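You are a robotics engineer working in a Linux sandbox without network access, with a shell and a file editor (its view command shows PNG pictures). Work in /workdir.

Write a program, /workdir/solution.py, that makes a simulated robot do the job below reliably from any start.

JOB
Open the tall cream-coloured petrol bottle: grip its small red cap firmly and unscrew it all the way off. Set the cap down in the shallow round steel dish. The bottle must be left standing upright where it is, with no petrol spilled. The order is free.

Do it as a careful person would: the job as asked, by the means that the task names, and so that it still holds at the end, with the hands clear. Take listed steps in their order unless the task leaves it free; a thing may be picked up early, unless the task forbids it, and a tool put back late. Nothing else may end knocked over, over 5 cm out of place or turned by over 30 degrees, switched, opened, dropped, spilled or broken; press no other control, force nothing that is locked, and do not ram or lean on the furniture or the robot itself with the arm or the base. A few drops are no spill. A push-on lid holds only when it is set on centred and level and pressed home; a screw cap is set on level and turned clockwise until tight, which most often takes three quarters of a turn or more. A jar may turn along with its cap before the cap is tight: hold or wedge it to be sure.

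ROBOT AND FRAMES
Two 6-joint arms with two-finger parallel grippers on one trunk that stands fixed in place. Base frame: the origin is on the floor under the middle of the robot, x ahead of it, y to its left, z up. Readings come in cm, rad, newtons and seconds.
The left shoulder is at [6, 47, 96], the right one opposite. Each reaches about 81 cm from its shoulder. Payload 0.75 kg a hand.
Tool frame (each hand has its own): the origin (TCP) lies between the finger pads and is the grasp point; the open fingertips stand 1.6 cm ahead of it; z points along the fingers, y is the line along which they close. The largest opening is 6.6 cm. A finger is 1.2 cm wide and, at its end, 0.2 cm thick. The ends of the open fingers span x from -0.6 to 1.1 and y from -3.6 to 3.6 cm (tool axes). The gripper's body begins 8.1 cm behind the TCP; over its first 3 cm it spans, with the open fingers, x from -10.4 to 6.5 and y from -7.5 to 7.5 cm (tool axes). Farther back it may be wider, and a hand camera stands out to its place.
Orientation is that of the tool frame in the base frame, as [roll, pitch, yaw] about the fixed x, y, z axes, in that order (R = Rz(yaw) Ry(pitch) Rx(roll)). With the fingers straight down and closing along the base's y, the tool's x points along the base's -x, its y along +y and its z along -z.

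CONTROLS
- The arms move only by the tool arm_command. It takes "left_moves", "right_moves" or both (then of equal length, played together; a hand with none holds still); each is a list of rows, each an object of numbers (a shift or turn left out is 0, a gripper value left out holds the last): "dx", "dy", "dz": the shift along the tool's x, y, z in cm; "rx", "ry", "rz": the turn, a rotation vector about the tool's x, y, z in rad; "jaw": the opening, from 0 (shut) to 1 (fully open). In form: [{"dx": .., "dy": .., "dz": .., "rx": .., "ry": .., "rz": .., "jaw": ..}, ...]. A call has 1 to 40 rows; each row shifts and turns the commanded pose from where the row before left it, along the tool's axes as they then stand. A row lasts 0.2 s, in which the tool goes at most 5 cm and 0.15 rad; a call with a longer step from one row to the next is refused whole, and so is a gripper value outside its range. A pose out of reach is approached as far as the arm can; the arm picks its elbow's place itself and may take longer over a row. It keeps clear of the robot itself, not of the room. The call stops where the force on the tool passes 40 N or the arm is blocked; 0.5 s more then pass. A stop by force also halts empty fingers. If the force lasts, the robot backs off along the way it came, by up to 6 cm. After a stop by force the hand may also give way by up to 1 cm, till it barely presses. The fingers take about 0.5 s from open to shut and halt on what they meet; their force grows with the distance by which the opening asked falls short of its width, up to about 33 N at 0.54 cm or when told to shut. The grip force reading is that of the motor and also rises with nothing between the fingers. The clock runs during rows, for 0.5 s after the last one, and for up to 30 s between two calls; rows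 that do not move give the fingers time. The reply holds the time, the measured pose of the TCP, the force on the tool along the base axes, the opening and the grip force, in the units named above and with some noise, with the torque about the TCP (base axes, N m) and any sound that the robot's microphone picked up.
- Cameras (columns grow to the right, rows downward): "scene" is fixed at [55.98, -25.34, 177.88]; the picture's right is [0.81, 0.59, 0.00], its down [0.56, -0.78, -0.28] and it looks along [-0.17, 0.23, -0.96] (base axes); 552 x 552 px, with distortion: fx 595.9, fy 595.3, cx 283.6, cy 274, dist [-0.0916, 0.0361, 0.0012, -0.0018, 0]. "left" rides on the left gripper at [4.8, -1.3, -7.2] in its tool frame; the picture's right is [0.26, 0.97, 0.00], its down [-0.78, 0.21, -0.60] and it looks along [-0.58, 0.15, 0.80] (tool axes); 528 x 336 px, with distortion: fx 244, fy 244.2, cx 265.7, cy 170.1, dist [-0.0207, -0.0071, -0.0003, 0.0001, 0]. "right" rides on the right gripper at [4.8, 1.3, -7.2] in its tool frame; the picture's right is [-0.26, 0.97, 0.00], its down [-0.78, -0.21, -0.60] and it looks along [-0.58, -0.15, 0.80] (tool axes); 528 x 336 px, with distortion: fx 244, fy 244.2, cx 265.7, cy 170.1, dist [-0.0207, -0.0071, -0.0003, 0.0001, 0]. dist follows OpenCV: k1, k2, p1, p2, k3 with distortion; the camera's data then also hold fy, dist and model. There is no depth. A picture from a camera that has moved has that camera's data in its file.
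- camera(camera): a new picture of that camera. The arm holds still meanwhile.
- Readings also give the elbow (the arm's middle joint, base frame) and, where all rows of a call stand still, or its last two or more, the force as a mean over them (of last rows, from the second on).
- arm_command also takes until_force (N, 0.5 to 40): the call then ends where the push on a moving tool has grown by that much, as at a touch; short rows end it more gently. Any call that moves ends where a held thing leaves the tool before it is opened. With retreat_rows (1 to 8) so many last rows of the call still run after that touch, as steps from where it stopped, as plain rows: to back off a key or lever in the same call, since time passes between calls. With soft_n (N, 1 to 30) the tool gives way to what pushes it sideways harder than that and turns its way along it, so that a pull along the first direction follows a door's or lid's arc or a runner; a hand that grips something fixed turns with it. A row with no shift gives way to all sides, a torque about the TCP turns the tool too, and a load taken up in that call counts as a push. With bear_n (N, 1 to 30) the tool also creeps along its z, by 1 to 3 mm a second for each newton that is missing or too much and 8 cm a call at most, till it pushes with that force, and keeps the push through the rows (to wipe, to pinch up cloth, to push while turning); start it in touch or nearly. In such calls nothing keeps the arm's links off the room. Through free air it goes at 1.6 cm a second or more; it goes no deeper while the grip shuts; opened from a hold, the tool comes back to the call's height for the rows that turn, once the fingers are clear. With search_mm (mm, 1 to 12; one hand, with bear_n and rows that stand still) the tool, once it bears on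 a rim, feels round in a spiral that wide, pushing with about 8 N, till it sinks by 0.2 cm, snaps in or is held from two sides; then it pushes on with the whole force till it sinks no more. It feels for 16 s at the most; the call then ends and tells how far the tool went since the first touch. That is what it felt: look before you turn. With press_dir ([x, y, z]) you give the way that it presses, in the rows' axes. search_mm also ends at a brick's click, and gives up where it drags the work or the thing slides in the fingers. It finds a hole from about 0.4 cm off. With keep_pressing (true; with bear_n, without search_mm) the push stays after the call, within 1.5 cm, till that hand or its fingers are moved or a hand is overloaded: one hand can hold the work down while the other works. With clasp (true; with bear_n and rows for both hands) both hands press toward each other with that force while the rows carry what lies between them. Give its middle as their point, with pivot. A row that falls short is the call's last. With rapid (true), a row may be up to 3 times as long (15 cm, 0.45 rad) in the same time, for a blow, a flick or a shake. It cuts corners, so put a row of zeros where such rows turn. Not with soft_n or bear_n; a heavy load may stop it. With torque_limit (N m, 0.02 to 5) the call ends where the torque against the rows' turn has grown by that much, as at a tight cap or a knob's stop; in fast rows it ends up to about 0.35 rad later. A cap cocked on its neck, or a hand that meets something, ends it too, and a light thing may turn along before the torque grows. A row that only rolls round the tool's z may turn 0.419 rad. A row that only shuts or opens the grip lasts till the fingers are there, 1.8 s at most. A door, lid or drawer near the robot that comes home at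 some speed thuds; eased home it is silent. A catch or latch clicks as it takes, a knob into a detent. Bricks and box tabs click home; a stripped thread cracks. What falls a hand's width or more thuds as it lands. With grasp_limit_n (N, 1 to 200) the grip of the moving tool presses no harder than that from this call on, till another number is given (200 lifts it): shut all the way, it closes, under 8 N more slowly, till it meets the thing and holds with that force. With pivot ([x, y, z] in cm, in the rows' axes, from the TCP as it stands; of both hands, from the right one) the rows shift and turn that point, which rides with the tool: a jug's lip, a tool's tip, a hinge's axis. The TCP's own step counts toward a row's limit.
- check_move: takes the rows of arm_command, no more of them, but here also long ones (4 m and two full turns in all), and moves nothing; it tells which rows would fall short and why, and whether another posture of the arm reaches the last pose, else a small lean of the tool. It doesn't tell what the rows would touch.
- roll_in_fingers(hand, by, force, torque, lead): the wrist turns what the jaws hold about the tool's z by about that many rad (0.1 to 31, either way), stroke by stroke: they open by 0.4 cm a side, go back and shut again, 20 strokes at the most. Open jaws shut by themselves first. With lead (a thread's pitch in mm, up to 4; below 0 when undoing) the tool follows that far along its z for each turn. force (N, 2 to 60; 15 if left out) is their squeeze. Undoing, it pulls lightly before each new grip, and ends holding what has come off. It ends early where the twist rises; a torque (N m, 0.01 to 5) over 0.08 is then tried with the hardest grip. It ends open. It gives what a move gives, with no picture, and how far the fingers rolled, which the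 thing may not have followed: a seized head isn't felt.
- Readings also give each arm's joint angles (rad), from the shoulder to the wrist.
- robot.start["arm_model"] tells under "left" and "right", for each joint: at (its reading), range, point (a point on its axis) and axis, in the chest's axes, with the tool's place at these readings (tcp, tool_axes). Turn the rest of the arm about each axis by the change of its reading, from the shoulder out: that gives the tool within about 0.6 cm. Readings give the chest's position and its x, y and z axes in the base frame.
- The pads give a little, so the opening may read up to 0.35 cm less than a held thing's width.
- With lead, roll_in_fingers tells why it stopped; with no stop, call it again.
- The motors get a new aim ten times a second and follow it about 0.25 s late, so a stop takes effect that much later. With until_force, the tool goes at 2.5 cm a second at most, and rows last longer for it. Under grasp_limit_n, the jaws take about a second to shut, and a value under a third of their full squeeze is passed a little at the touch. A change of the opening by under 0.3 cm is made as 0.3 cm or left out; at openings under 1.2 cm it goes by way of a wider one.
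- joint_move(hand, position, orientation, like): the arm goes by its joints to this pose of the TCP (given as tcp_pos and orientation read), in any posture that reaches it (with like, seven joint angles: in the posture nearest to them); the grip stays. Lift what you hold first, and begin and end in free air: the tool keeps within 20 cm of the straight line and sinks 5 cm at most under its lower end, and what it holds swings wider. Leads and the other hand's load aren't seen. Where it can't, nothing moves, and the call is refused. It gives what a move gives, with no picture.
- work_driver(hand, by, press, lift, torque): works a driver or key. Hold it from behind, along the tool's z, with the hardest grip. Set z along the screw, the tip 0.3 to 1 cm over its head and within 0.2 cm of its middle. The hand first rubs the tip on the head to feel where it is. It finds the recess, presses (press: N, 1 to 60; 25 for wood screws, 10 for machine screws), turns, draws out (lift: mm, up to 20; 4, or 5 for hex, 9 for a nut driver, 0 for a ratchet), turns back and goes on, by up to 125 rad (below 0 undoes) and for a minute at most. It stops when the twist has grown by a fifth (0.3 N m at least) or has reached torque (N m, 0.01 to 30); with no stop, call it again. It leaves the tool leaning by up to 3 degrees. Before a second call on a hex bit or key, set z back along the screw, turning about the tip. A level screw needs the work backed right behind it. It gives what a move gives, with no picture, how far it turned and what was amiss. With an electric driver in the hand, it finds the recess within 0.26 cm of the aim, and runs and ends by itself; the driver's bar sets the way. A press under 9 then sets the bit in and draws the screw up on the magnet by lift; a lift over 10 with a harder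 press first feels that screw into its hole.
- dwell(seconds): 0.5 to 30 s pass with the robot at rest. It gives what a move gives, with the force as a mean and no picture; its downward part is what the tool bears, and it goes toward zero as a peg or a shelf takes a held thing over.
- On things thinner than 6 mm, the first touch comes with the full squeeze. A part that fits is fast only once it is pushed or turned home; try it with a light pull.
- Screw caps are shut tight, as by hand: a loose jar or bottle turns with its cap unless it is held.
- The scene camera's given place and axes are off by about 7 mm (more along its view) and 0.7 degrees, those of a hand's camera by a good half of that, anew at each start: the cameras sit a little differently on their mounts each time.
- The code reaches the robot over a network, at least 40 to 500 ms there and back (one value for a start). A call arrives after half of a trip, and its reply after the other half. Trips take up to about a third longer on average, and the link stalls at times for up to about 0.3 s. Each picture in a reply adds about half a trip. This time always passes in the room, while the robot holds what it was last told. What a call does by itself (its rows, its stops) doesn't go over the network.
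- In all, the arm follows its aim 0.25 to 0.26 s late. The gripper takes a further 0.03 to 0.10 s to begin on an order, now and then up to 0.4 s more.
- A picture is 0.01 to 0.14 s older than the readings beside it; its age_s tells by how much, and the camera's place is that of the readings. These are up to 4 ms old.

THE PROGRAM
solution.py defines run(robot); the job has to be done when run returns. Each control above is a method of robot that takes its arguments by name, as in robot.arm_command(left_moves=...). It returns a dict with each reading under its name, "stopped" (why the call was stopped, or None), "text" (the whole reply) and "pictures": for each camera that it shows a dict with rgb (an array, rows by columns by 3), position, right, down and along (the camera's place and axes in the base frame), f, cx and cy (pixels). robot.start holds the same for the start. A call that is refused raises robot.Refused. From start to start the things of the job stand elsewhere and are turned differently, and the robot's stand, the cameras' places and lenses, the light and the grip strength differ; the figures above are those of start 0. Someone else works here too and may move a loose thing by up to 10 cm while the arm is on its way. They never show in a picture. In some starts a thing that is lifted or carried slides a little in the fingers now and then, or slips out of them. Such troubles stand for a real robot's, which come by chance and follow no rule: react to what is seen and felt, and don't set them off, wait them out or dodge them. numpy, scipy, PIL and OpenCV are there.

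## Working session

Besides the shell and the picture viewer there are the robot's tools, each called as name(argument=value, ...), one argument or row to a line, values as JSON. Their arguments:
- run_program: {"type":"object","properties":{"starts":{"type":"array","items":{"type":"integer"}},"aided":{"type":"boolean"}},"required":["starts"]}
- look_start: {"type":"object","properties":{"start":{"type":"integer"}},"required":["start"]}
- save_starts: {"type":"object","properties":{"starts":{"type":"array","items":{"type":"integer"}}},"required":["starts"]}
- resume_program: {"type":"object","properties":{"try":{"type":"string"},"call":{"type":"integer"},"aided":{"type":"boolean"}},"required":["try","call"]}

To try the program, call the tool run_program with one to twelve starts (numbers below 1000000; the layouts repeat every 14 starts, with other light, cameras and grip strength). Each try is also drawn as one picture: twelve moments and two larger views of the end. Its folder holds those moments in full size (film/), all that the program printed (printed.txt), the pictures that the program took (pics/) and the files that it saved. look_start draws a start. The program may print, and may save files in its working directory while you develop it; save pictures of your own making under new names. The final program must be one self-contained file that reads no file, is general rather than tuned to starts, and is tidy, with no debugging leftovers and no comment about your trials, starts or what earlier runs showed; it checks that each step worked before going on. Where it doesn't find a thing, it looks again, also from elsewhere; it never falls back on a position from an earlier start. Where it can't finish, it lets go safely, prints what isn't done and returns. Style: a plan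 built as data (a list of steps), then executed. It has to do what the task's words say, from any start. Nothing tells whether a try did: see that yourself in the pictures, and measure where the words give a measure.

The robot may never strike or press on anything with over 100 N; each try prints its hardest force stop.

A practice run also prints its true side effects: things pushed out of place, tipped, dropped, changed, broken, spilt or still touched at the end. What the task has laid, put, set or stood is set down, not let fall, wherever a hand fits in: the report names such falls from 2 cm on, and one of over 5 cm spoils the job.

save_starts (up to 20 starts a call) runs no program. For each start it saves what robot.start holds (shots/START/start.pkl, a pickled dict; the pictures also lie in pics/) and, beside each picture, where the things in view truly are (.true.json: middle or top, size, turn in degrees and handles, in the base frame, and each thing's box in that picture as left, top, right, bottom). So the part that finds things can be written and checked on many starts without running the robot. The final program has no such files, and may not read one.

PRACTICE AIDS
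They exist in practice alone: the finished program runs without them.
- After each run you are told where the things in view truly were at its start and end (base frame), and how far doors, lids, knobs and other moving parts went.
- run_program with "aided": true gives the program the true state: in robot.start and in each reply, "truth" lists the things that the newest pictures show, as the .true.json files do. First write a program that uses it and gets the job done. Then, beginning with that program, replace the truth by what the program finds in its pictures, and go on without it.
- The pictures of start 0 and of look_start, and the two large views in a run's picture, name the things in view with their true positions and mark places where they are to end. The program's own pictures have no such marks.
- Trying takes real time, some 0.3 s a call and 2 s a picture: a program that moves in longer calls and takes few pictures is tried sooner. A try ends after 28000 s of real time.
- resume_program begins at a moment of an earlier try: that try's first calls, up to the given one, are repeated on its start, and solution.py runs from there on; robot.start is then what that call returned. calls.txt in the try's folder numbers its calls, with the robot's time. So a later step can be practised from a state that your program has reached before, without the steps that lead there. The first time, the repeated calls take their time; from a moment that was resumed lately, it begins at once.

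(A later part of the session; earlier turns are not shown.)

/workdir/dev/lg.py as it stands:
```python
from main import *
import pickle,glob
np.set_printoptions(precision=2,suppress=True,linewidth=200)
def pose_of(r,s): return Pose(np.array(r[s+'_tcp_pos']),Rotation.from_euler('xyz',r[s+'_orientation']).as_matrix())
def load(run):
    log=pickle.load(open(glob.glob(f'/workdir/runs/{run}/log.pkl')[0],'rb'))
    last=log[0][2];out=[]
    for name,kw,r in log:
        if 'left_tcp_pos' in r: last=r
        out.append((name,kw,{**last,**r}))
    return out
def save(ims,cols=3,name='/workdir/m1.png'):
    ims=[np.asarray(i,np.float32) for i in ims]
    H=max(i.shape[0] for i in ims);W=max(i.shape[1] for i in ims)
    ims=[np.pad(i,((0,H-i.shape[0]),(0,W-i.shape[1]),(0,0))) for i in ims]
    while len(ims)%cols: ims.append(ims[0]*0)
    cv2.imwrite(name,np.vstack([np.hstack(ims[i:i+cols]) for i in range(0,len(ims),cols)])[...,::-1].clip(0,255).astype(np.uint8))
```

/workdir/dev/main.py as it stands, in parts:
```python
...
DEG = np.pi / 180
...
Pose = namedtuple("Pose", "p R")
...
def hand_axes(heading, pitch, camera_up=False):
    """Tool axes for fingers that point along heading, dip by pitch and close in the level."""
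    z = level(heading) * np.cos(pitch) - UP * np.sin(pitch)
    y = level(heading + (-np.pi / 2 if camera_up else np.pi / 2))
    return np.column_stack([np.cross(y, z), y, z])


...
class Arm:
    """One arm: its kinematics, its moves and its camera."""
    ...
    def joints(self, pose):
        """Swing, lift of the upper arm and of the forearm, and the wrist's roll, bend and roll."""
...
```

View /workdir/runs/009_start5/film.png

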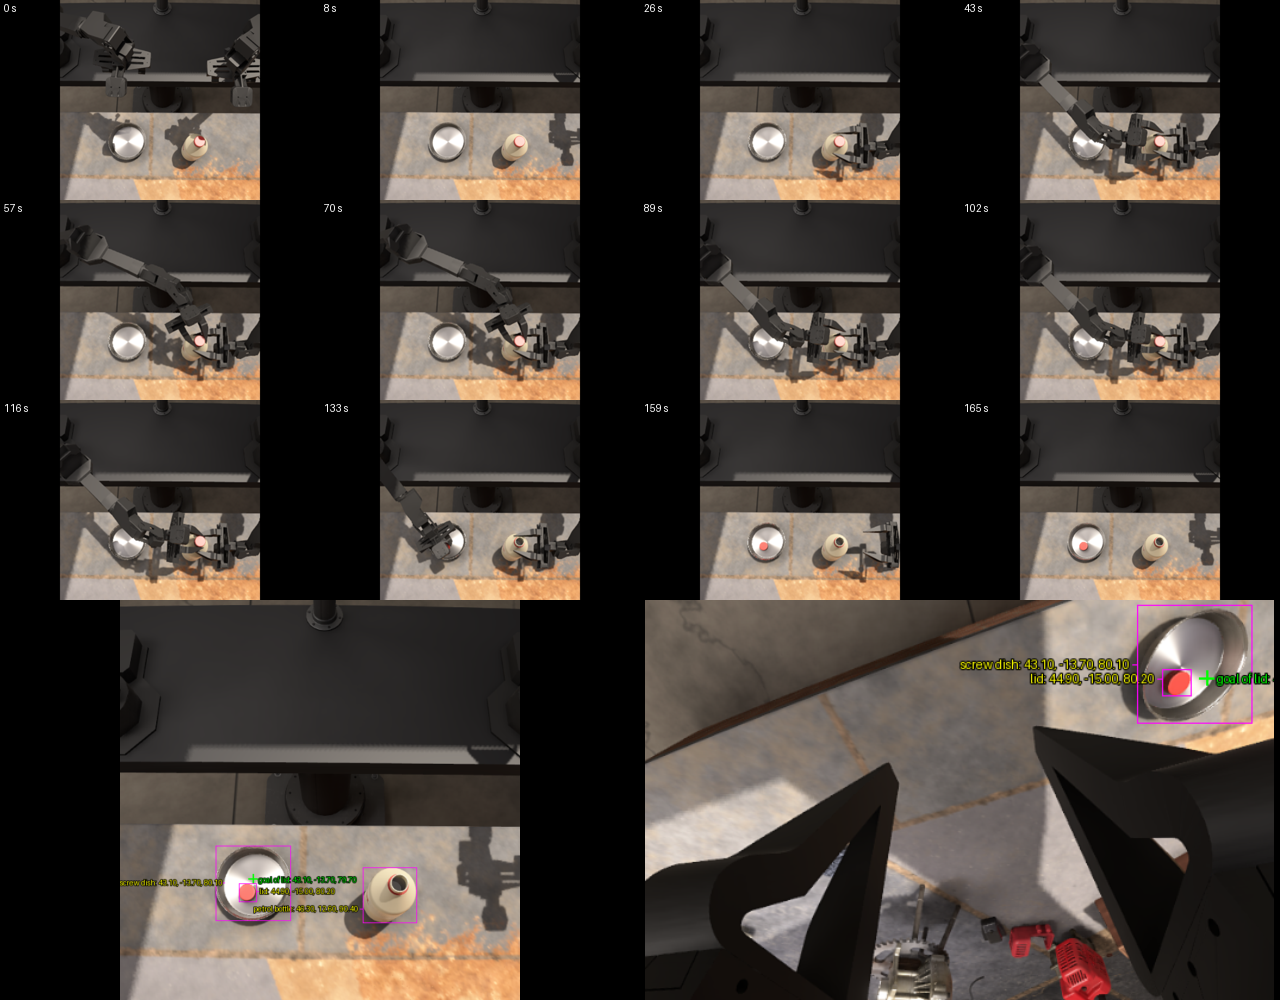

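run_program(
  starts=[1,3,4,6,7,8,9,10,11,12,13,14],
  aided=true,
)

```text
start 1: the program ran to its end; ended at 167 s after 82 calls; force stops 0; side effects: none; picture: runs/010_start1/film.png
truly, at the start (base frame, cm): petrol bottle middle [44.2, -2.9, 90.4], turned -13.0 degrees; lid middle [44.2, -2.9, 102.3], turned -13.0 degrees; screw dish middle [40.9, -25.0, 80.1], turned 109.0 degrees
truly, at the end (base frame, cm): petrol bottle middle [44.3, -3.0, 90.4], turned -9.0 degrees; lid middle [40.6, -23.0, 80.2], turned -166.0 degrees; screw dish middle [40.6, -24.6, 80.1], turned 110.0 degrees
Done: the bottle stands open and its cap lies in the dish.

start 3: the program ran to its end; ended at 188 s after 91 calls; force stops 0; side effects: none; picture: runs/010_start3/film.png
truly, at the start (base frame, cm): petrol bottle middle [41.4, 3.7, 90.4], turned -102.0 degrees; lid middle [41.4, 3.7, 102.3], turned -102.0 degrees; screw dish middle [39.2, -13.0, 80.1], turned 0.0 degrees
truly, at the end (base frame, cm): petrol bottle middle [41.5, 3.7, 90.4], turned -101.0 degrees; lid middle [41.2, -14.2, 80.2], turned -152.0 degrees; screw dish middle [39.5, -13.2, 80.1], turned -2.0 degrees
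Done: the bottle stands open and its cap lies in the dish.

start 4: the program ran to its end; ended at 167 s after 78 calls; force stops 0; side effects: none; picture: runs/010_start4/film.png
truly, at the start (base frame, cm): petrol bottle middle [37.2, 8.0, 90.4], turned -85.0 degrees; lid middle [37.2, 8.0, 102.3], turned -85.0 degrees; screw dish middle [40.7, -13.2, 80.1], turned -158.0 degrees
truly, at the end (base frame, cm): petrol bottle middle [37.1, 8.1, 90.4], turned -83.0 degrees; lid middle [41.4, -12.5, 80.2], turned 133.0 degrees; screw dish middle [40.3, -12.8, 80.1], turned -157.0 degrees
Done: the bottle stands open and its cap lies in the dish.

start 6: the program ran to its end; ended at 167 s after 81 calls; force stops 0; side effects: none; picture: runs/010_start6/film.png
truly, at the start (base frame, cm): petrol bottle middle [45.1, 10.8, 90.4], turned -123.0 degrees; lid middle [45.1, 10.8, 102.3], turned -123.0 degrees; screw dish middle [40.5, -31.0, 80.1], turned -72.0 degrees
truly, at the end (base frame, cm): petrol bottle middle [45.2, 10.8, 90.4], turned -124.0 degrees; lid middle [40.0, -31.0, 80.2], turned 56.0 degrees; screw dish middle [40.5, -31.1, 80.1], turned -73.0 degrees
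Done: the bottle stands open and its cap lies in the dish.

start 7: the program ran to its end; ended at 178 s after 87 calls; force stops 0; side effects: none; picture: runs/010_start7/film.png
truly, at the start (base frame, cm): petrol bottle middle [49.1, 9.7, 90.4], turned 137.0 degrees; lid middle [49.1, 9.7, 102.3], turned 137.0 degrees; screw dish middle [50.8, -24.5, 80.1], turned 105.0 degrees
truly, at the end (base frame, cm): petrol bottle middle [49.1, 9.5, 90.4], turned 137.0 degrees; lid middle [49.1, -23.3, 80.2], turned 7.0 degrees; screw dish middle [50.7, -24.5, 80.1], turned 106.0 degrees
truly, parts that move: toolbox hasp turns from 186 (shut) to 0 (open) degrees: -0 at the start, -0 to -0 on the way, -0 at the end
Done: the bottle stands open and its cap lies in the dish.

start 8: the program ran to its end; ended at 156 s after 76 calls; force stops 0; side effects: none; picture: runs/010_start8/film.png
truly, at the start (base frame, cm): petrol bottle middle [51.2, -3.0, 90.4], turned -57.0 degrees; lid middle [51.2, -3.0, 102.3], turned -58.0 degrees; screw dish middle [49.7, -30.5, 80.1], turned 110.0 degrees
truly, at the end (base frame, cm): petrol bottle middle [51.3, -3.0, 90.4], turned -57.0 degrees; lid middle [50.3, -29.5, 80.2], turned 164.0 degrees; screw dish middle [49.7, -30.3, 80.1], turned 111.0 degrees
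Done: the bottle stands open and its cap lies in the dish.

start 9: the program ran to its end; ended at 182 s after 93 calls; force stops 2, the hardest at 40 N; side effects: none; picture: runs/010_start9/film.png
truly, at the start (base frame, cm): petrol bottle middle [32.0, 18.2, 90.4], turned 102.0 degrees; lid middle [32.0, 18.2, 102.3], turned 102.0 degrees; screw dish middle [42.3, -14.8, 80.1], turned 121.0 degrees
truly, at the end (base frame, cm): petrol bottle middle [32.0, 18.3, 90.4], turned 102.0 degrees; lid middle [43.5, -14.7, 80.2], turned -1.0 degrees; screw dish middle [42.4, -14.9, 80.1], turned 120.0 degrees
Done: the bottle stands open and its cap lies in the dish.

start 10: the program ran to its end; ended at 192 s after 91 calls; force stops 0; side effects: none; picture: runs/010_start10/film.png
truly, at the start (base frame, cm): petrol bottle middle [50.9, 9.5, 90.4], turned -54.0 degrees; lid middle [50.9, 9.5, 102.3], turned -54.0 degrees; screw dish middle [55.6, -16.1, 80.1], turned 36.0 degrees
truly, at the end (base frame, cm): petrol bottle middle [50.9, 9.4, 90.4], turned -53.0 degrees; lid middle [55.0, -16.6, 80.2], turned -113.0 degrees; screw dish middle [55.6, -16.2, 80.1], turned 35.0 degrees
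Done: the bottle stands open and its cap lies in the dish.

start 11: the program ran to its end; ended at 175 s after 89 calls; force stops 0; side effects: none; picture: runs/010_start11/film.png
truly, at the start (base frame, cm): petrol bottle middle [44.9, 15.4, 90.4], turned -80.0 degrees; lid middle [44.9, 15.4, 102.3], turned -80.0 degrees; screw dish middle [36.1, -11.5, 80.1], turned 7.0 degrees
truly, at the end (base frame, cm): petrol bottle middle [45.0, 15.4, 90.4], turned -80.0 degrees; lid middle [35.6, -11.4, 80.2], turned -168.0 degrees; screw dish middle [35.7, -11.2, 80.1], turned 8.0 degrees
Done: the bottle stands open and its cap lies in the dish.

start 12: the program ran to its end; ended at 242 s after 115 calls; force stops 2, the hardest at 40 N; side effects: none; picture: runs/010_start12/film.png
truly, at the start (base frame, cm): petrol bottle middle [46.8, 13.7, 90.4], turned 37.0 degrees; lid middle [46.8, 13.7, 102.3], turned 37.0 degrees; screw dish middle [42.7, -7.6, 80.1], turned -131.0 degrees
truly, at the end (base frame, cm): petrol bottle middle [46.8, 13.8, 90.4], turned 38.0 degrees; lid middle [42.7, -7.4, 80.2], turned -43.0 degrees; screw dish middle [42.6, -7.7, 80.1], turned -131.0 degrees
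Done: the bottle stands open and its cap lies in the dish.

start 13: the program ran to its end; ended at 241 s after 107 calls; force stops 0; side effects: none; picture: runs/010_start13/film.png
truly, at the start (base frame, cm): petrol bottle middle [46.3, 5.9, 90.4], turned -92.0 degrees; lid middle [46.3, 5.9, 102.3], turned -92.0 degrees; screw dish middle [43.8, -16.9, 80.1], turned 125.0 degrees
truly, at the end (base frame, cm): petrol bottle middle [46.4, 5.9, 90.4], turned -90.0 degrees; lid middle [44.0, -18.5, 80.2], turned -152.0 degrees; screw dish middle [43.9, -17.2, 80.1], turned 124.0 degrees
Done: the bottle stands open and its cap lies in the dish.

start 14: the program ran to its end; ended at 325 s after 161 calls; force stops 0; side effects: none; picture: runs/010_start14/film.png
truly, at the start (base frame, cm): petrol bottle middle [53.7, 0.6, 90.4], turned 119.0 degrees; lid middle [53.7, 0.6, 102.3], turned 119.0 degrees; screw dish middle [51.8, -16.5, 80.1], turned -106.0 degrees
truly, at the end (base frame, cm): petrol bottle middle [56.7, -1.2, 90.4], turned 178.0 degrees; lid middle [56.7, -1.2, 102.4], turned -180.0 degrees; screw dish middle [51.8, -16.5, 80.1], turned -106.0 degrees
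truly, parts that move: toolbox hasp turns from 186 (shut) to 0 (open) degrees: -0 at the start, -0 to -0 on the way, -0 at the end
Could not unscrew the cap and lift it off: the right camera does not see the cap on the bottle.
Could not hold the bottle: the left hand does not have the bottle's shoulder.
Could not hold the bottle: the left hand does not have the bottle's shoulder.
Could not hold the bottle: the left hand does not have the bottle's shoulder.
Could not hold the bottle: the left hand does not have the bottle's shoulder.
Could not hold the bottle: the left hand does not have the bottle's shoulder.
Could not hold the bottle: the left hand does not have the bottle's shoulder.
Not done: the cap is not unscrewed; the cap is not in the dish.
```

```bash
cd /workdir/runs && cat 010_start14/trace.txt | cut -c1-260 | head -150
```

```text
STEP clear the view | cap on the bottle
      #1 t=3.0 r n=12 p=[30.29, -47.01, 115.73] F=12 gap=6.6 
      #2 pic right {'pet': ([53.7, 0.6, 90.4], 119.0, 0), 'lid': ([53.7, 0.6, 102.3], 119.0, 0), 'scr': ([51.8, -16.5, 80.1], -106.0, 0)}
    finger_offset ([ 0.02  0.22 -0.48], 0.83)
      #3 t=7.4 l n=15 p=[30.15, 47.32, 115.7] F=15 gap=6.6 
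      #4 pic left 
    finger_offset ([ 0.3  -0.11 -0.73], 0.71)
STEP find the bottle, the cap and the dish | cap on the bottle
      #5 pic scene 
    find_dish ([ 52.   -17.25  79.4 ], 0.77)
    find_capped_bottle ([ 53.75  -0.5  102.3 ], 0.16)
      #6 t=11.2 r n=10 p=[33.94, -23.65, 116.52] F=20 gap=6.6 
      #7 pic right 
      #8 t=13.4 r n=6 p=[34.28, -23.33, 115.85] F=17 gap=6.6 
      #9 pic right 
      #10 t=16.2 r n=9 p=[33.82, -4.82, 116.63] F=23 gap=6.6 
      #11 pic right 
      #12 t=18.4 r n=7 p=[32.68, -6.44, 114.66] F=4 gap=6.6  right hand out of reach, approached as far as the arm can: row 6 (row 6: the arm is stretched; short by 3.1 cm and 0.07 rad)
      #13 pic right 
      #14 t=23.4 r n=20 p=[28.43, -49.0, 113.51] F=13 gap=6.6 
      #15 t=26.1 l n=10 p=[33.92, 23.6, 116.63] F=22 gap=6.6 
      #16 pic left 
      #17 t=28.3 l n=6 p=[34.17, 23.4, 115.84] F=19 gap=6.6 
      #18 pic left 
      #19 t=31.1 l n=9 p=[34.0, 4.95, 116.45] F=31 gap=6.6 
      #20 pic left 
      #21 t=33.3 l n=7 p=[32.81, 6.46, 114.6] F=8 gap=6.6  left hand out of reach, approached as far as the arm can: row 6 (row 6: the arm is stretched; short by 3.1 cm and 0.07 rad)
      #22 pic left 
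      #23 t=38.4 l n=20 p=[28.42, 48.91, 113.44] F=14 gap=6.6 
    find_capped_bottle ([ 53.75  -0.5  102.3 ], 0.16)
    find_capped_bottle ([ 64.75 -44.   102.3 ], 0.30)
    find_capped_bottle ([ 61.5 -42.  102.3], 0.49)
    find_capped_bottle ([ 53.75  -1.25 102.3 ], 0.48)
    find_capped_bottle ([ 56.   -1.5 102.3], 0.57)
    find_capped_bottle ([ 56.25  14.25 102.3 ], 0.04)
    find_capped_bottle ([ 50.5    2.25 102.3 ], 0.18)
    find_capped_bottle ([ 53.25   0.5  102.3 ], 0.52)
    find_capped_bottle ([ 53.75   0.   102.3 ], 0.52)
STEP hold the bottle | cap on the bottle
      #24 t=44.5 l n=24 p=[55.21, 14.01, 104.64] F=20 gap=6.6 
      #25 pic left 
    find_cap_near ([ 54.3    0.81 103.14], 1.25, [ 0.   -0.03 -0.01], 5.59, 0.78)
      #26 t=47.0 l n=4 p=[53.8, 13.11, 102.6] F=7 gap=6.6 
      #27 pic left 
    find_cap_near ([ 54.33   0.94 103.18], 1.22, [-0.02 -0.02 -0.  ], 6.02, 0.89)
      #28 t=49.5 l n=5 p=[53.84, 9.73, 100.95] F=21 gap=6.6 
      #29 pic left 
    find_cap_near ([ 54.25   0.96 103.11], 1.22, [-0.03 -0.01 -0.  ], 6.13, 0.86)
      #30 t=52.2 l n=5 p=[53.85, 6.26, 100.09] F=21 gap=6.6 
      #31 pic left 
    find_cap_near ([ 54.21   1.2  103.05], 1.21, [-0.03 -0.01 -0.  ], 6.44, 0.98)
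      #32 t=54.7 l n=4 p=[53.95, 3.51, 99.48] F=22 gap=6.6 
      #33 pic left 
    find_cap_near ([ 54.17   1.12 102.97], 1.21, [-0.05 -0.01 -0.  ], 5.61, 1.00)
      #34 t=57.0 l n=3 p=[54.01, 3.21, 98.22] F=23 gap=6.6 
      #35 t=58.5 l n=3 p=[54.2, 3.27, 98.54] F=5 gap=4.55 
STEP unscrew the cap and lift it off | cap on the bottle
    plan_stroke [35.   10.97 78.97] dist 68.1
      #36 t=63.1 r n=19 p=[46.82, -7.69, 107.57] F=14 gap=6.6 
      #37 pic right {'pet': ([53.7, 0.5, 90.4], 119.0, 0), 'lid': ([53.7, 0.4, 102.4], 119.0, 0)}
    find_cap_near ([ 53.79   0.76 101.92], 1.20, [-0.01  0.03 -0.  ], 6.25, 0.81)
    plan_stroke [35.   10.98 78.98] dist 67.6
      #38 t=67.6 r n=15 p=[52.41, -5.82, 104.69] F=19 gap=6.6 
      #39 pic right 
    find_cap_near ([ 53.18   0.83 101.6 ], 1.19, [-0.03  0.04 -0.01], 6.69, 0.83)
      #40 t=72.5 r n=16 p=[53.51, 0.73, 102.14] F=22 gap=6.6 
      #41 pic right 
    find_cap_near ([ 53.31   0.87 101.78], 1.20, [-0.02  0.03 -0.  ], 5.68, 0.95)
    close_in miss [-0.18  0.24  0.08] lag [0.19 2.39 0.73]
      #42 t=78.8 r n=23 p=[53.24, 1.12, 102.29] F=22 gap=6.6 
      #43 pic right 
    find_cap_near ([ 53.82   0.57 102.79], 1.20, [0.04 0.   0.  ], 5.63, 0.99)
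      #44 t=83.0 r n=11 p=[53.67, 0.36, 103.12] F=23 gap=6.6 
      #45 pic right {'pet': ([53.7, 0.4, 90.4], 119.0, 1), 'lid': ([53.6, 0.3, 102.4], 119.0, 1)}
    find_cap_near ([ 53.78   0.5  102.8 ], 1.20, [ 0.04 -0.02  0.  ], 5.73, 0.99)
    close_in miss [-0.2   0.13  0.08] lag [0.49 2.37 0.78]
      #46 t=85.6 r n=3 p=[53.68, 0.46, 103.1] F=8 gap=3.17 
      #47 t=87.8 r n=24 p=[54.69, -0.22, 102.84] F=21 gap=3.2 STOP stopped in row 8 (left hand): the held thing left the tool; the commanded pose is now the measured one
      #48 t=93.7 r n=26 p=[55.71, 1.49, 102.2] F=33 gap=3.17 
      #49 t=95.2 r n=3 p=[53.5, 3.65, 102.87] F=23 gap=6.58 
      #50 t=100.5 r n=23 p=[53.95, 3.46, 104.64] F=27 gap=6.58 
      #51 pic right {'pet': ([56.5, -1.5, 90.4], -179.0, 0), 'lid': ([56.5, -1.5, 102.4], -176.0, 0)}
    find_cap_near None
      #52 pic right 
    find_cap_near None
TROUBLE Trouble('the right camera does not see the cap on the bottle')
STEP clear the view | cap on the bottle
      #53 t=105.7 r n=7 p=[53.96, 3.38, 105.63] F=6 gap=6.58  right hand out of reach, approached as far as the arm can: row 4 (row 4: the arm is stretched; short by 0.5 cm and 0.0 rad)
      #54 t=108.5 r n=11 p=[46.19, 2.16, 112.45] F=30 gap=6.58 
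      #55 t=114.6 r n=27 p=[30.02, -47.12, 114.39] F=12 gap=6.58 
      #56 t=116.3 l n=3 p=[54.83, 4.1, 99.11] F=5 gap=6.58 
      #57 t=118.4 l n=7 p=[54.84, 4.03, 99.99] F=22 gap=6.58 
      #58 t=121.1 l n=10 p=[54.57, 13.75, 101.65] F=18 gap=6.58 
      #59 t=126.8 l n=25 p=[28.39, 49.62, 113.42] F=12 gap=6.58 
STEP find the bottle, the cap and the dish | cap on the bottle
      #60 pic scene 
    find_dish ([ 52.   -17.25  79.4 ], 0.77)
    find_capped_bottle ([ 56.5  -2.5 102.3], 0.38)
STEP hold the bottle | cap on the bottle
      #61 t=132.9 l n=25 p=[55.14, 13.62, 105.82] F=19 gap=6.58 
      #62 pic left 
    find_cap_near ([ 57.28  -1.31 103.15], 1.27, [-0.01 -0.01 -0.  ], 5.27, 0.72)
      #63 t=135.3 l n=4 p=[56.36, 11.82, 103.87] F=20 gap=6.58 
      #64 pic left 
    find_cap_near ([ 57.22  -1.37 103.1 ], 1.24, [-0.01 -0.02 -0.  ], 6.02, 0.83)
      #65 t=137.8 l n=5 p=[56.87, 8.24, 102.18] F=22 gap=6.58 
      #66 pic left 
    find_cap_near ([ 57.14  -1.01 103.07], 1.21, [-0.01 -0.02 -0.  ], 6.12, 0.89)
      #67 t=140.5 l n=5 p=[57.26, 5.24, 101.45] F=23 gap=6.58 
      #68 pic left 
    find_cap_near ([ 57.07  -0.97 102.99], 1.21, [-0.02 -0.02 -0.  ], 6.20, 0.90)
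      #69 t=143.2 l n=4 p=[57.6, 2.1, 101.11] F=24 gap=6.58 
      #70 pic left 
    find_cap_near ([ 56.98  -0.98 102.94], 1.20, [-0.02 -0.01 -0.  ], 5.97, 0.87)
      #71 t=145.6 l n=3 p=[57.82, 2.05, 99.78] F=24 gap=6.58 
      #72 t=147.3 l n=3 p=[57.78, 1.99, 99.93] F=16 gap=0.0 
TROUBLE Trouble("the left hand does not have the bottle's shoulder")
STEP clear the view | cap on the bottle
      #73 t=149.0 l n=3 p=[57.83, 2.03, 99.91] F=15 gap=6.58 
      #74 t=151.1 l n=7 p=[57.81, 1.89, 99.51] F=11 gap=6.58 
      #75 t=153.8 l n=10 p=[56.58, 11.55, 101.63] F=23 gap=6.58 
      #76 t=159.5 l n=25 p=[28.35, 49.57, 113.63] F=11 gap=6.58 
STEP find the bottle, the cap and the dish | cap on the bottle
      #77 pic scene {'pet': ([56.6, -1.5, 90.4], -180.0, 0), 'lid': ([56.6, -1.5, 102.4], -177.0, 0)}
    find_dish ([ 52.   -17.25  79.4 ], 0.77)
    find_capped_bottle ([ 56.75  -2.25 102.3 ], 0.37)
STEP hold the bottle | cap on the bottle
      #78 t=165.7 l n=25 p=[55.29, 13.95, 105.76] F=18 gap=6.58 
      #79 pic left 
    find_cap_near ([ 57.34  -1.33 103.15], 1.28, [-0.   -0.01 -0.  ], 5.52, 0.72)
      #80 t=168.3 l n=5 p=[56.35, 11.76, 103.68] F=20 gap=6.58 
      #81 pic left 
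    find_cap_near ([ 57.26  -1.31 103.11], 1.25, [-0.01 -0.03 -0.01], 5.97, 0.88)
      #82 t=170.8 l n=5 p=[56.84, 8.33, 102.31] F=21 gap=6.58 
      #83 pic left 
    find_cap_near ([ 57.2   -1.03 103.09], 1.22, [-0.01 -0.02 -0.  ], 6.34, 0.88)
      #84 t=173.5 l n=5 p=[57.2, 5.03, 101.48] F=23 gap=6.58 
      #85 pic left 
    find_cap_near ([ 57.11  -0.92 103.  ], 1.21, [-0.02 -0.02 -0.  ], 6.14, 0.89)
      #86 t=176.0 l n=4 p=[57.48, 2.22, 101.04] F=25 gap=6.58 
      #87 pic left 
    find_cap_near ([ 57.04  -0.93 102.95], 1.21, [-0.02 -0.01 -0.  ], 5.96, 0.89)
      #88 t=178.4 l n=3 p=[57.64, 2.0, 99.75] F=24 gap=6.58 
      #89 t=179.9 l n=3 p=[57.73, 1.99, 99.95] F=20 gap=0.0 
TROUBLE Trouble("the left hand does not have the bottle's shoulder")
STEP clear the view | cap on the bottle
      #90 t=182.4 l n=3 p=[57.9, 2.15, 99.96] F=6 gap=6.6 
      #91 t=184.5 l n=7 p=[57.76, 1.97, 99.71] F=22 gap=6.6 
      #92 t=187.2 l n=10 p=[56.5, 11.65, 101.7] F=23 gap=6.6 
      #93 t=192.9 l n=25 p=[28.3, 49.37, 113.23] F=13 gap=6.6 
```

View /workdir/runs/010_start14/film.png

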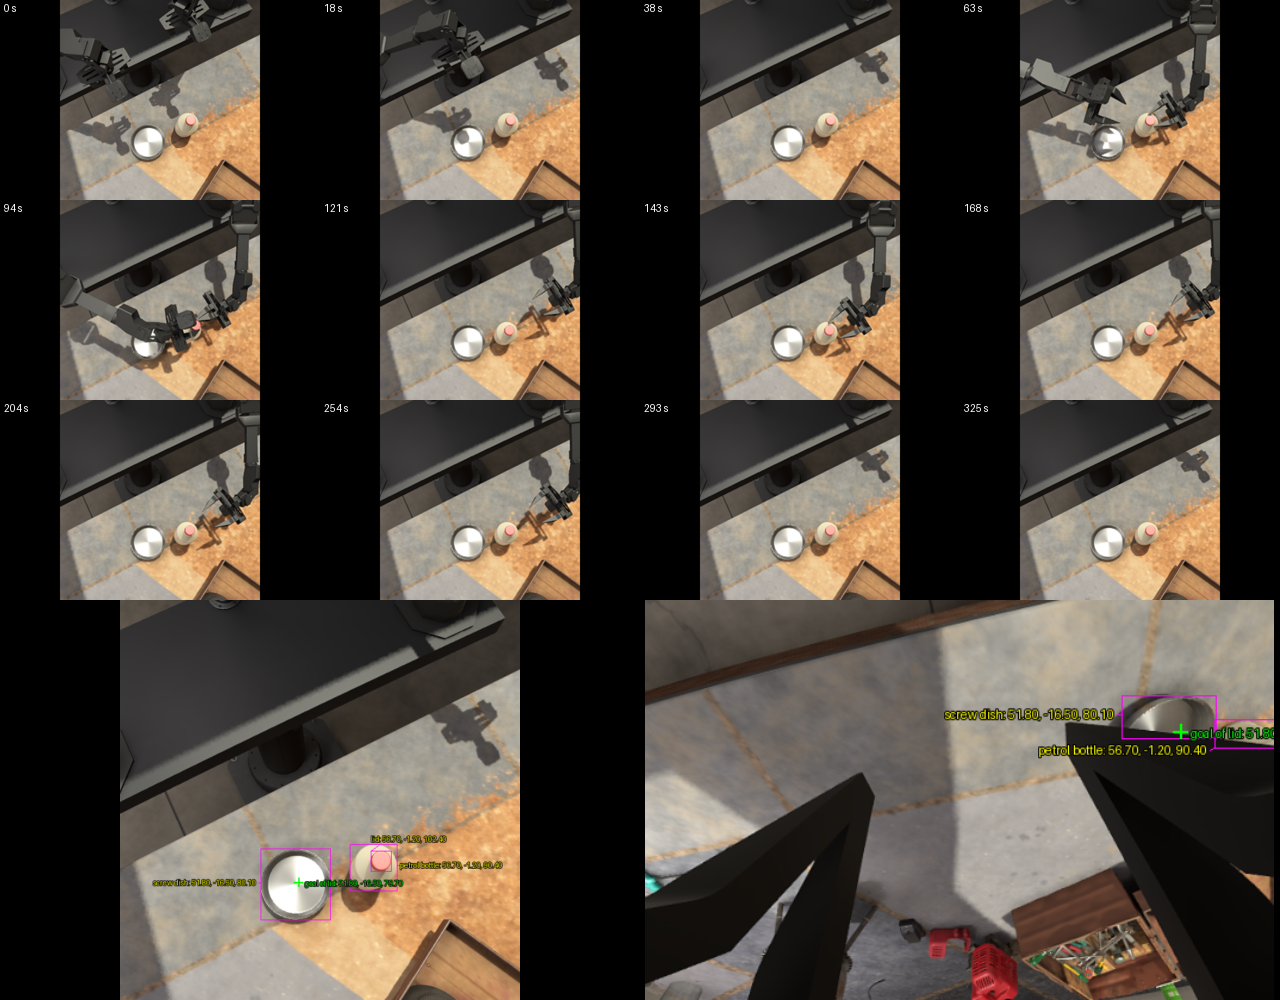

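```bash
cd /workdir/dev && cat > t15.py <<'E'
from lg import *
L=load('010_start14')
class R: start=L[0][2]
A={s:Arm(R,s) for s in('left','right')}
a=A['right'];print(a.upper,a.fore,a.upper+a.fore,a.hand,a.shoulder)
for i,s in((12,'right'),(21,'left'),(53,'right')):
    r=L[i][2];p=pose_of(r,s);a=A[s]
    print(i,norm(p.p-a.hand*p.R[:,2]-a.shoulder),r[s+'_joint angles'],np.degrees(a.joints(p)))
    print(r['text'][-400:])
p=Pose(np.array([34,-4.7,116.3]),hand_axes(0,85*DEG));a=A['right'];print(norm(p.p-a.hand*p.R[:,2]-a.shoulder))
print(L[47][2]['text'])
save([L[i][2]['pictures'][L[i][1]['camera']]['rgb'] for i in (7,9,11,13,16,18,20,22)],2)
E
python t15.py; grep -l "out of reach" /workdir/runs/0{09,10}*/trace.txt; grep STOP /workdir/runs/0{09,10}*/trace.txt | cut -c1-300
```

```text
30.581397940578192 30.0080539189065 60.5894518594847 19.981301258927058 [  5.99 -47.01  95.99]
12 60.515364961191715 [1.047, 0.635, 0.0, 0.3, -0.164, 2.112, 0.969] [ 60.01  42.16  36.5   -9.56 121.24  55.48]
 0.1
right_joint angles: [1.047, 0.635, 0.0, 0.3, -0.164, 2.112, 0.969]
right_elbow: [17.31, -27.39, 116.58]
right hand out of reach, approached as far as the arm can: row 6 (row 6: the arm is stretched; short by 3.1 cm and 0.07 rad)
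right joints allow a turn about the tool's z of: [2.094, -4.014]
chest position: [-0.01, -0.01, 95.99]
chest axes: [[1.0, 0.0, 0.0], [0.0, 1.0, 0.0], [0.0, 0.0, 1.0]]
21 60.56492469208254 [1.042, 0.67, 0.0, 0.236, -0.162, 2.147, 0.967] [-59.7   40.95  37.57   9.24 122.48 -55.48]
7, 0.061, 3.128]
right_force: [8.3, 0.5, 7.0]
right_wrist_torque: [0.0, 0.2, -0.07]
right_finger_gap: 6.6
right_grip_force: 0.0
right_joint angles: [-0.108, -0.449, 0.0, 1.756, 0.021, 1.777, -0.091]
right_elbow: [-1.59, -46.2, 125.59]
left joints allow a turn about the tool's z of: [4.014, -2.094]
chest position: [-0.01, -0.01, 95.99]
chest axes: [[1.0, 0.0, 0.0], [0.0, 1.0, 0.0], [0.0, 0.0, 1.0]]
53 60.5588297021301 [0.979, 0.984, 0.0, 0.276, -0.686, 1.173, 0.812] [ 56.05  21.95  18.3  -39.12  67.59  46.23]
 0.1
right_joint angles: [0.979, 0.984, 0.0, 0.276, -0.686, 1.173, 0.812]
right_elbow: [21.79, -23.51, 107.59]
right hand out of reach, approached as far as the arm can: row 4 (row 4: the arm is stretched; short by 0.5 cm and 0.0 rad)
right joints allow a turn about the tool's z of: [2.269, -3.84]
chest position: [-0.01, -0.01, 95.99]
chest axes: [[1.0, 0.0, 0.0], [0.0, 1.0, 0.0], [0.0, 0.0, 1.0]]
64.01123824709349
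clock: 87.8
left_tcp_pos: [54.72, 3.92, 99.11]
left_orientation: [-0.36, -1.394, 1.953]
left_force: [6.4, -1.6, -1.4]
left_wrist_torque: [-0.05, -0.13, -0.4]
left_finger_gap: 0.0
left_grip_force: 26.0
left_joint angles: [0.45, 0.902, 0.0, 1.157, 1.953, 1.25, 0.916]
left_elbow: [30.49, 35.09, 109.91]
right_tcp_pos: [54.69, -0.22, 102.84]
right_orientation: [-3.101, 1.012, -2.658]
right_force: [-11.2, -16.9, -4.7]
right_wrist_torque: [0.44, -0.26, 0.21]
right_finger_gap: 3.2
right_grip_force: 33.3
right_joint angles: [0.871, 0.609, 0.0, 1.089, -0.696, 0.592, 0.822]
right_elbow: [20.22, -30.1, 117.21]
right joints allow a turn about the tool's z of: [2.094, -3.84]
chest position: [0.0, -0.01, 95.99]
chest axes: [[1.0, 0.0, -0.0001], [0.0, 1.0, 0.0], [0.0001, 0.0, 1.0]]
stopped in row 8 (left hand): the held thing left the tool; the commanded pose is now the measured one
/workdir/runs/009_start0/trace.txt
/workdir/runs/010_start12/trace.txt
/workdir/runs/010_start13/trace.txt
/workdir/runs/010_start14/trace.txt
/workdir/runs/010_start12/trace.txt:      #50 t=115.4 r n=5 p=[46.92, 13.95, 102.71] F=27 gap=3.16 STOP stopped in row 5 (right hand): the force on the tool passed its limit at 40 N (the readings are from after the stop); the commanded pose is now the me
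/workdir/runs/010_start12/trace.txt:      #59 t=136.1 r n=5 p=[46.99, 14.12, 103.02] F=30 gap=3.1 STOP stopped in row 5 (right hand): the force on the tool passed its limit at 40 N (the readings are from after the stop); the commanded pose is now the me
/workdir/runs/010_start14/trace.txt:      #47 t=87.8 r n=24 p=[54.69, -0.22, 102.84] F=21 gap=3.2 STOP stopped in row 8 (left hand): the held thing left the tool; the commanded pose is now the measured one
/workdir/runs/010_start9/trace.txt:      #47 t=97.6 r n=5 p=[32.02, 18.07, 103.13] F=29 gap=3.1 STOP stopped in row 5 (right hand): the force on the tool passed its limit at 40 N (the readings are from after the stop); the commanded pose is now the me
/workdir/runs/010_start9/trace.txt:      #56 t=117.4 r n=5 p=[32.07, 18.11, 103.46] F=14 gap=3.17 STOP stopped in row 4 (right hand): the force on the tool passed its limit at 40 N (the readings are from after the stop); the commanded pose is now the me
```

View /workdir/m1.png

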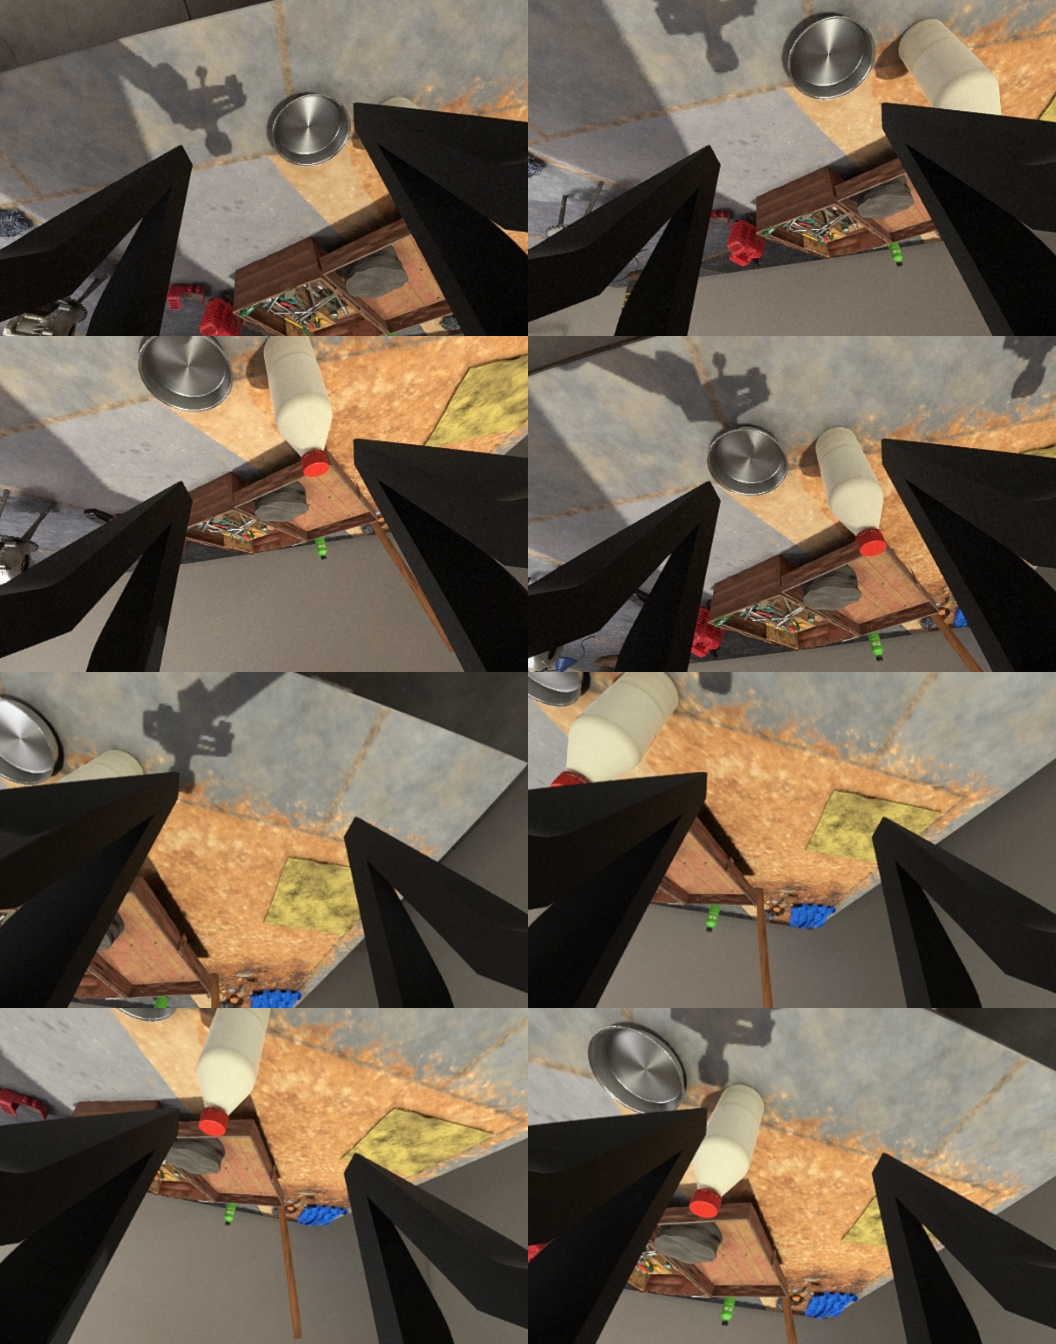

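```bash
cd /workdir/runs && grep -B3 -A3 "out of reach" 009_start0/trace.txt 010_start12/trace.txt 010_start13/trace.txt -h | cut -c1-280; echo; sed -n '/STEP unscrew/,/STEP set the cap/p' 010_start12/trace.txt | cut -c1-200
```

```text
      #91 pic right 
      #92 t=202.3 r n=9 p=[34.05, -4.67, 116.63] F=8 gap=5.36 
      #93 pic right 
      #94 t=204.5 r n=7 p=[32.8, -6.5, 114.67] F=3 gap=5.36  right hand out of reach, approached as far as the arm can: row 6 (row 6: the arm is stretched; short by 3.0 cm and 0.07 rad)
      #95 pic right 
      #96 t=209.6 r n=20 p=[28.11, -49.0, 113.34] F=13 gap=5.36 
      #97 t=212.4 l n=10 p=[33.81, 23.8, 116.56] F=21 gap=6.6 
--
      #100 pic left 
      #101 t=217.5 l n=9 p=[33.71, 5.03, 116.52] F=32 gap=6.6 
      #102 pic left 
      #103 t=219.9 l n=7 p=[32.67, 6.3, 114.66] F=3 gap=6.6  left hand out of reach, approached as far as the arm can: row 6 (row 6: the arm is stretched; short by 3.0 cm and 0.07 rad)
      #104 pic left 
      #105 t=225.1 l n=20 p=[28.34, 49.02, 113.55] F=14 gap=6.6 
    find_loose_cap ([ 52.  -17.   79.8], 0.33)
--
      #101 pic right 
      #102 t=218.0 r n=9 p=[33.54, -5.19, 117.09] F=34 gap=5.43 
      #103 pic right 
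      #104 t=220.4 r n=7 p=[32.43, -6.67, 115.23] F=9 gap=5.43  right hand out of reach, approached as far as the arm can: row 6 (row 6: joint 5 at its end (1 is at the shoulder); short by 2.8 cm and 0.07 rad)
      #105 pic right 
      #106 t=225.7 r n=20 p=[28.25, -49.21, 113.89] F=14 gap=5.43 
      #107 t=228.4 l n=10 p=[33.66, 24.12, 117.12] F=24 gap=6.59 
--
      #110 pic left 
      #111 t=233.7 l n=9 p=[33.91, 5.05, 117.36] F=33 gap=6.59 
      #112 pic left 
      #113 t=236.2 l n=7 p=[32.8, 6.66, 115.33] F=7 gap=6.59  left hand out of reach, approached as far as the arm can: row 6 (row 6: the arm is stretched; short by 2.9 cm and 0.07 rad)
      #114 pic left 
      #115 t=241.4 l n=20 p=[27.95, 48.84, 113.68] F=16 gap=6.59 
    find_loose_cap ([41.75 -7.   79.8 ], 0.07)
--
      #93 pic right 
      #94 t=216.0 r n=9 p=[33.59, -4.9, 116.67] F=12 gap=5.44 
      #95 pic right 
      #96 t=218.5 r n=7 p=[32.57, -6.44, 114.71] F=10 gap=5.44  right hand out of reach, approached as far as the arm can: row 6 (row 6: joint 5 at its end (1 is at the shoulder); short by 3.0 cm and 0.07 rad)
      #97 pic right 
      #98 t=224.1 r n=20 p=[28.21, -48.81, 113.45] F=14 gap=5.44 
      #99 t=227.0 l n=10 p=[33.97, 23.67, 116.46] F=20 gap=6.6 
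--
      #102 pic left 
      #103 t=232.7 l n=9 p=[33.94, 4.85, 116.51] F=28 gap=6.6 
      #104 pic left 
      #105 t=235.3 l n=7 p=[32.9, 6.29, 114.16] F=9 gap=6.6  left hand out of reach, approached as far as the arm can: row 6 (row 6: joint 5 at its end (1 is at the shoulder); short by 2.8 cm and 0.07 rad)
      #106 pic left 
      #107 t=240.8 l n=20 p=[28.38, 48.67, 113.51] F=13 gap=6.6 
    find_loose_cap ([69.5 17.5 79.8], 0.04)

STEP unscrew the cap and lift it off | cap on the bottle
    plan_stroke [20.   33.95 77.95] dist 74.0
      #20 t=37.7 r n=25 p=[41.59, 5.19, 106.75] F=17 gap=6.59 
      #21 pic right {'pet': ([46.7, 13.7, 90.4], 37.0, 0), 'lid': ([46.7, 13.7, 102.4], 37.0, 0)}
    find_cap_near ([ 46.73  13.66 102.23], 1.20, [-0.    0.02 -0.  ], 6.47, 0.81)
    plan_stroke [25.   34.11 78.11] dist 73.1
      #22 t=42.4 r n=15 p=[45.51, 8.65, 105.14] F=25 gap=6.59 
      #23 pic right 
    find_cap_near ([ 46.83  13.74 102.15], 1.20, [-0.01  0.01 -0.  ], 6.64, 0.83)
      #24 t=47.1 r n=15 p=[46.99, 13.63, 102.5] F=33 gap=6.59 
      #25 pic right 
    find_cap_near ([ 46.79  13.84 102.14], 1.21, [0.   0.01 0.  ], 5.93, 0.99)
    close_in miss [-0.14  0.24  0.1 ] lag [ 0.03  0.22 -0.05]
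      #26 t=52.6 r n=18 p=[46.51, 14.04, 102.64] F=34 gap=6.59 
      #27 pic right 
    find_cap_near ([ 46.59  13.88 102.04], 1.20, [ 0.02 -0.01  0.  ], 5.78, 1.00)
    close_in miss [ 0.15 -0.17  0.03] lag [ 0.3  0.  -0.1]
      #28 t=55.3 r n=3 p=[46.62, 13.98, 102.64] F=29 gap=3.13 
      #29 t=59.2 r n=16 p=[46.77, 13.82, 102.78] F=30 gap=3.13 
      #30 t=61.6 r n=3 p=[46.74, 13.86, 102.83] F=9 gap=6.59 
      #31 t=66.0 r n=18 p=[46.61, 13.93, 102.52] F=33 gap=6.59 
      #32 pic right {'lid': ([46.7, 13.7, 102.4], 82.0, 0)}
    find_cap_near ([ 46.6  13.9 102.1], 1.26, [ 0.02 -0.    0.  ], 5.85, 0.98)
    close_in miss [-0.01 -0.02 -0.04] lag [ 0.27 -0.05 -0.13]
      #33 t=68.9 r n=3 p=[46.62, 13.94, 102.5] F=31 gap=3.13 
      #34 t=72.9 r n=16 p=[46.79, 13.84, 102.63] F=31 gap=3.13 
      #35 t=75.3 r n=3 p=[46.76, 13.87, 102.67] F=10 gap=6.59 
      #36 t=79.6 r n=18 p=[46.52, 13.83, 102.56] F=34 gap=6.59 
      #37 pic right {'pet': ([46.8, 13.7, 90.4], 38.0, 0), 'lid': ([46.7, 13.7, 102.5], 126.0, 0)}
    find_cap_near ([ 46.63  13.88 102.15], 1.30, [ 0.02 -0.    0.  ], 5.87, 0.98)
    close_in miss [-0.08 -0.02  0.08] lag [ 0.34  0.01 -0.14]
      #38 t=82.5 r n=3 p=[46.54, 13.85, 102.57] F=6 gap=3.13 
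      #39 t=86.4 r n=16 p=[46.86, 13.84, 102.7] F=33 gap=3.13 
      #40 t=88.8 r n=3 p=[46.83, 13.87, 102.75] F=11 gap=6.59 
      #41 t=93.1 r n=18 p=[46.78, 13.86, 102.66] F=34 gap=6.59 
      #42 pic right {'lid': ([46.7, 13.8, 102.5], 170.0, 0)}
    find_cap_near ([ 46.66  13.91 102.19], 1.35, [ 0.02 -0.    0.  ], 5.86, 0.99)
    close_in miss [ 0.06  0.11 -0.07] lag [ 0.18  0.02 -0.2 ]
      #43 t=96.5 r n=3 p=[46.7, 13.96, 102.68] F=6 gap=3.08 
      #44 t=100.4 r n=16 p=[46.77, 13.91, 102.81] F=33 gap=3.08 
      #45 t=102.8 r n=3 p=[46.74, 13.94, 102.84] F=10 gap=6.56 
      #46 t=107.1 r n=18 p=[46.61, 13.8, 102.53] F=33 gap=6.56 
      #47 pic right {'pet': ([46.7, 13.7, 90.4], 38.0, 0), 'lid': ([46.7, 13.7, 102.6], -145.0, 0)}
    find_cap_near ([ 46.63  13.9  102.26], 1.40, [0.02 0.   0.  ], 5.84, 1.00)
    close_in miss [-0.19  0.07 -0.02] lag [ 0.22  0.12 -0.09]
      #48 t=109.7 r n=3 p=[46.56, 13.83, 102.55] F=5 gap=3.16 
      #49 t=113.6 r n=16 p=[46.91, 13.9, 102.7] F=35 gap=3.16 
      #50 t=115.4 r n=5 p=[46.92, 13.95, 102.71] F=27 gap=3.16 STOP stopped in row 5 (right hand): the force on the tool passed its limit at 40 N (the readings are from after the stop); the commanded 
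      #51 t=116.6 r n=2 p=[46.96, 13.98, 102.68] F=31 gap=3.16 
    lift_cap False turned 220
      #52 t=118.9 r n=3 p=[46.93, 14.01, 102.73] F=10 gap=6.56 
      #53 t=123.3 r n=18 p=[46.42, 13.99, 103.44] F=34 gap=6.56 
      #54 pic right {'pet': ([46.8, 13.8, 90.4], 38.0, 0), 'lid': ([46.8, 13.8, 102.6], -101.0, 0)}
    find_cap_near ([ 46.7   14.01 102.29], 1.44, [ 0.01  0.   -0.  ], 5.75, 0.95)
      #55 t=127.5 r n=10 p=[46.73, 14.0, 102.82] F=33 gap=6.56 
      #56 pic right 
    find_cap_near ([ 46.72  14.01 102.3 ], 1.45, [0.02 0.   0.  ], 5.80, 0.99)
    close_in miss [0.08 0.01 0.01] lag [ 0.37  0.03 -0.9 ]
      #57 t=130.6 r n=3 p=[46.74, 14.02, 102.84] F=8 gap=3.1 
      #58 t=134.5 r n=16 p=[46.86, 13.92, 102.96] F=36 gap=3.1 
      #59 t=136.1 r n=5 p=[46.99, 14.12, 103.02] F=30 gap=3.1 STOP stopped in row 5 (right hand): the force on the tool passed its limit at 40 N (the readings are from after the stop); the commanded p
      #60 t=137.5 r n=2 p=[46.98, 14.07, 103.01] F=18 gap=3.1 
    lift_cap False turned 264
      #61 t=139.4 r n=3 p=[46.94, 14.09, 103.05] F=7 gap=6.59 
      #62 t=143.8 r n=18 p=[46.6, 13.91, 102.53] F=34 gap=6.59 
      #63 pic right {'lid': ([46.8, 13.8, 102.7], -57.0, 0)}
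    find_cap_near ([ 46.74  14.01 102.34], 1.50, [0.02 0.01 0.  ], 5.98, 0.99)
      #64 t=147.6 r n=10 p=[46.82, 14.07, 102.68] F=33 gap=6.59 
      #65 pic right {'lid': ([46.8, 13.8, 102.6], -57.0, 0)}
    find_cap_near ([ 46.71  13.94 102.32], 1.50, [0.02 0.   0.  ], 5.72, 0.99)
    close_in miss [-0.01 -0.04 -0.2 ] lag [ 0.38  0.05 -0.58]
      #66 t=150.4 r n=3 p=[46.85, 14.09, 102.7] F=4 gap=3.02 
      #67 t=154.5 r n=16 p=[46.79, 14.01, 103.57] F=16 gap=3.02 
      #68 t=156.3 r n=5 p=[46.69, 13.89, 104.97] F=30 gap=3.02 
      #69 pic right {'lid': ([46.6, 13.6, 104.8], -12.0, 1)}
    bare_neck 2.72
      #70 t=158.4 r n=5 p=[46.64, 13.86, 107.05] F=35 gap=3.02 
      #71 pic right {'lid': ([46.6, 13.5, 106.9], -12.0, 1)}
    bare_neck 2.88
      #72 t=161.5 r n=10 p=[53.79, 8.49, 107.08] F=4 gap=3.02 
    lift_cap True turned 308
STEP set the cap down in the dish | cap in the hand
```

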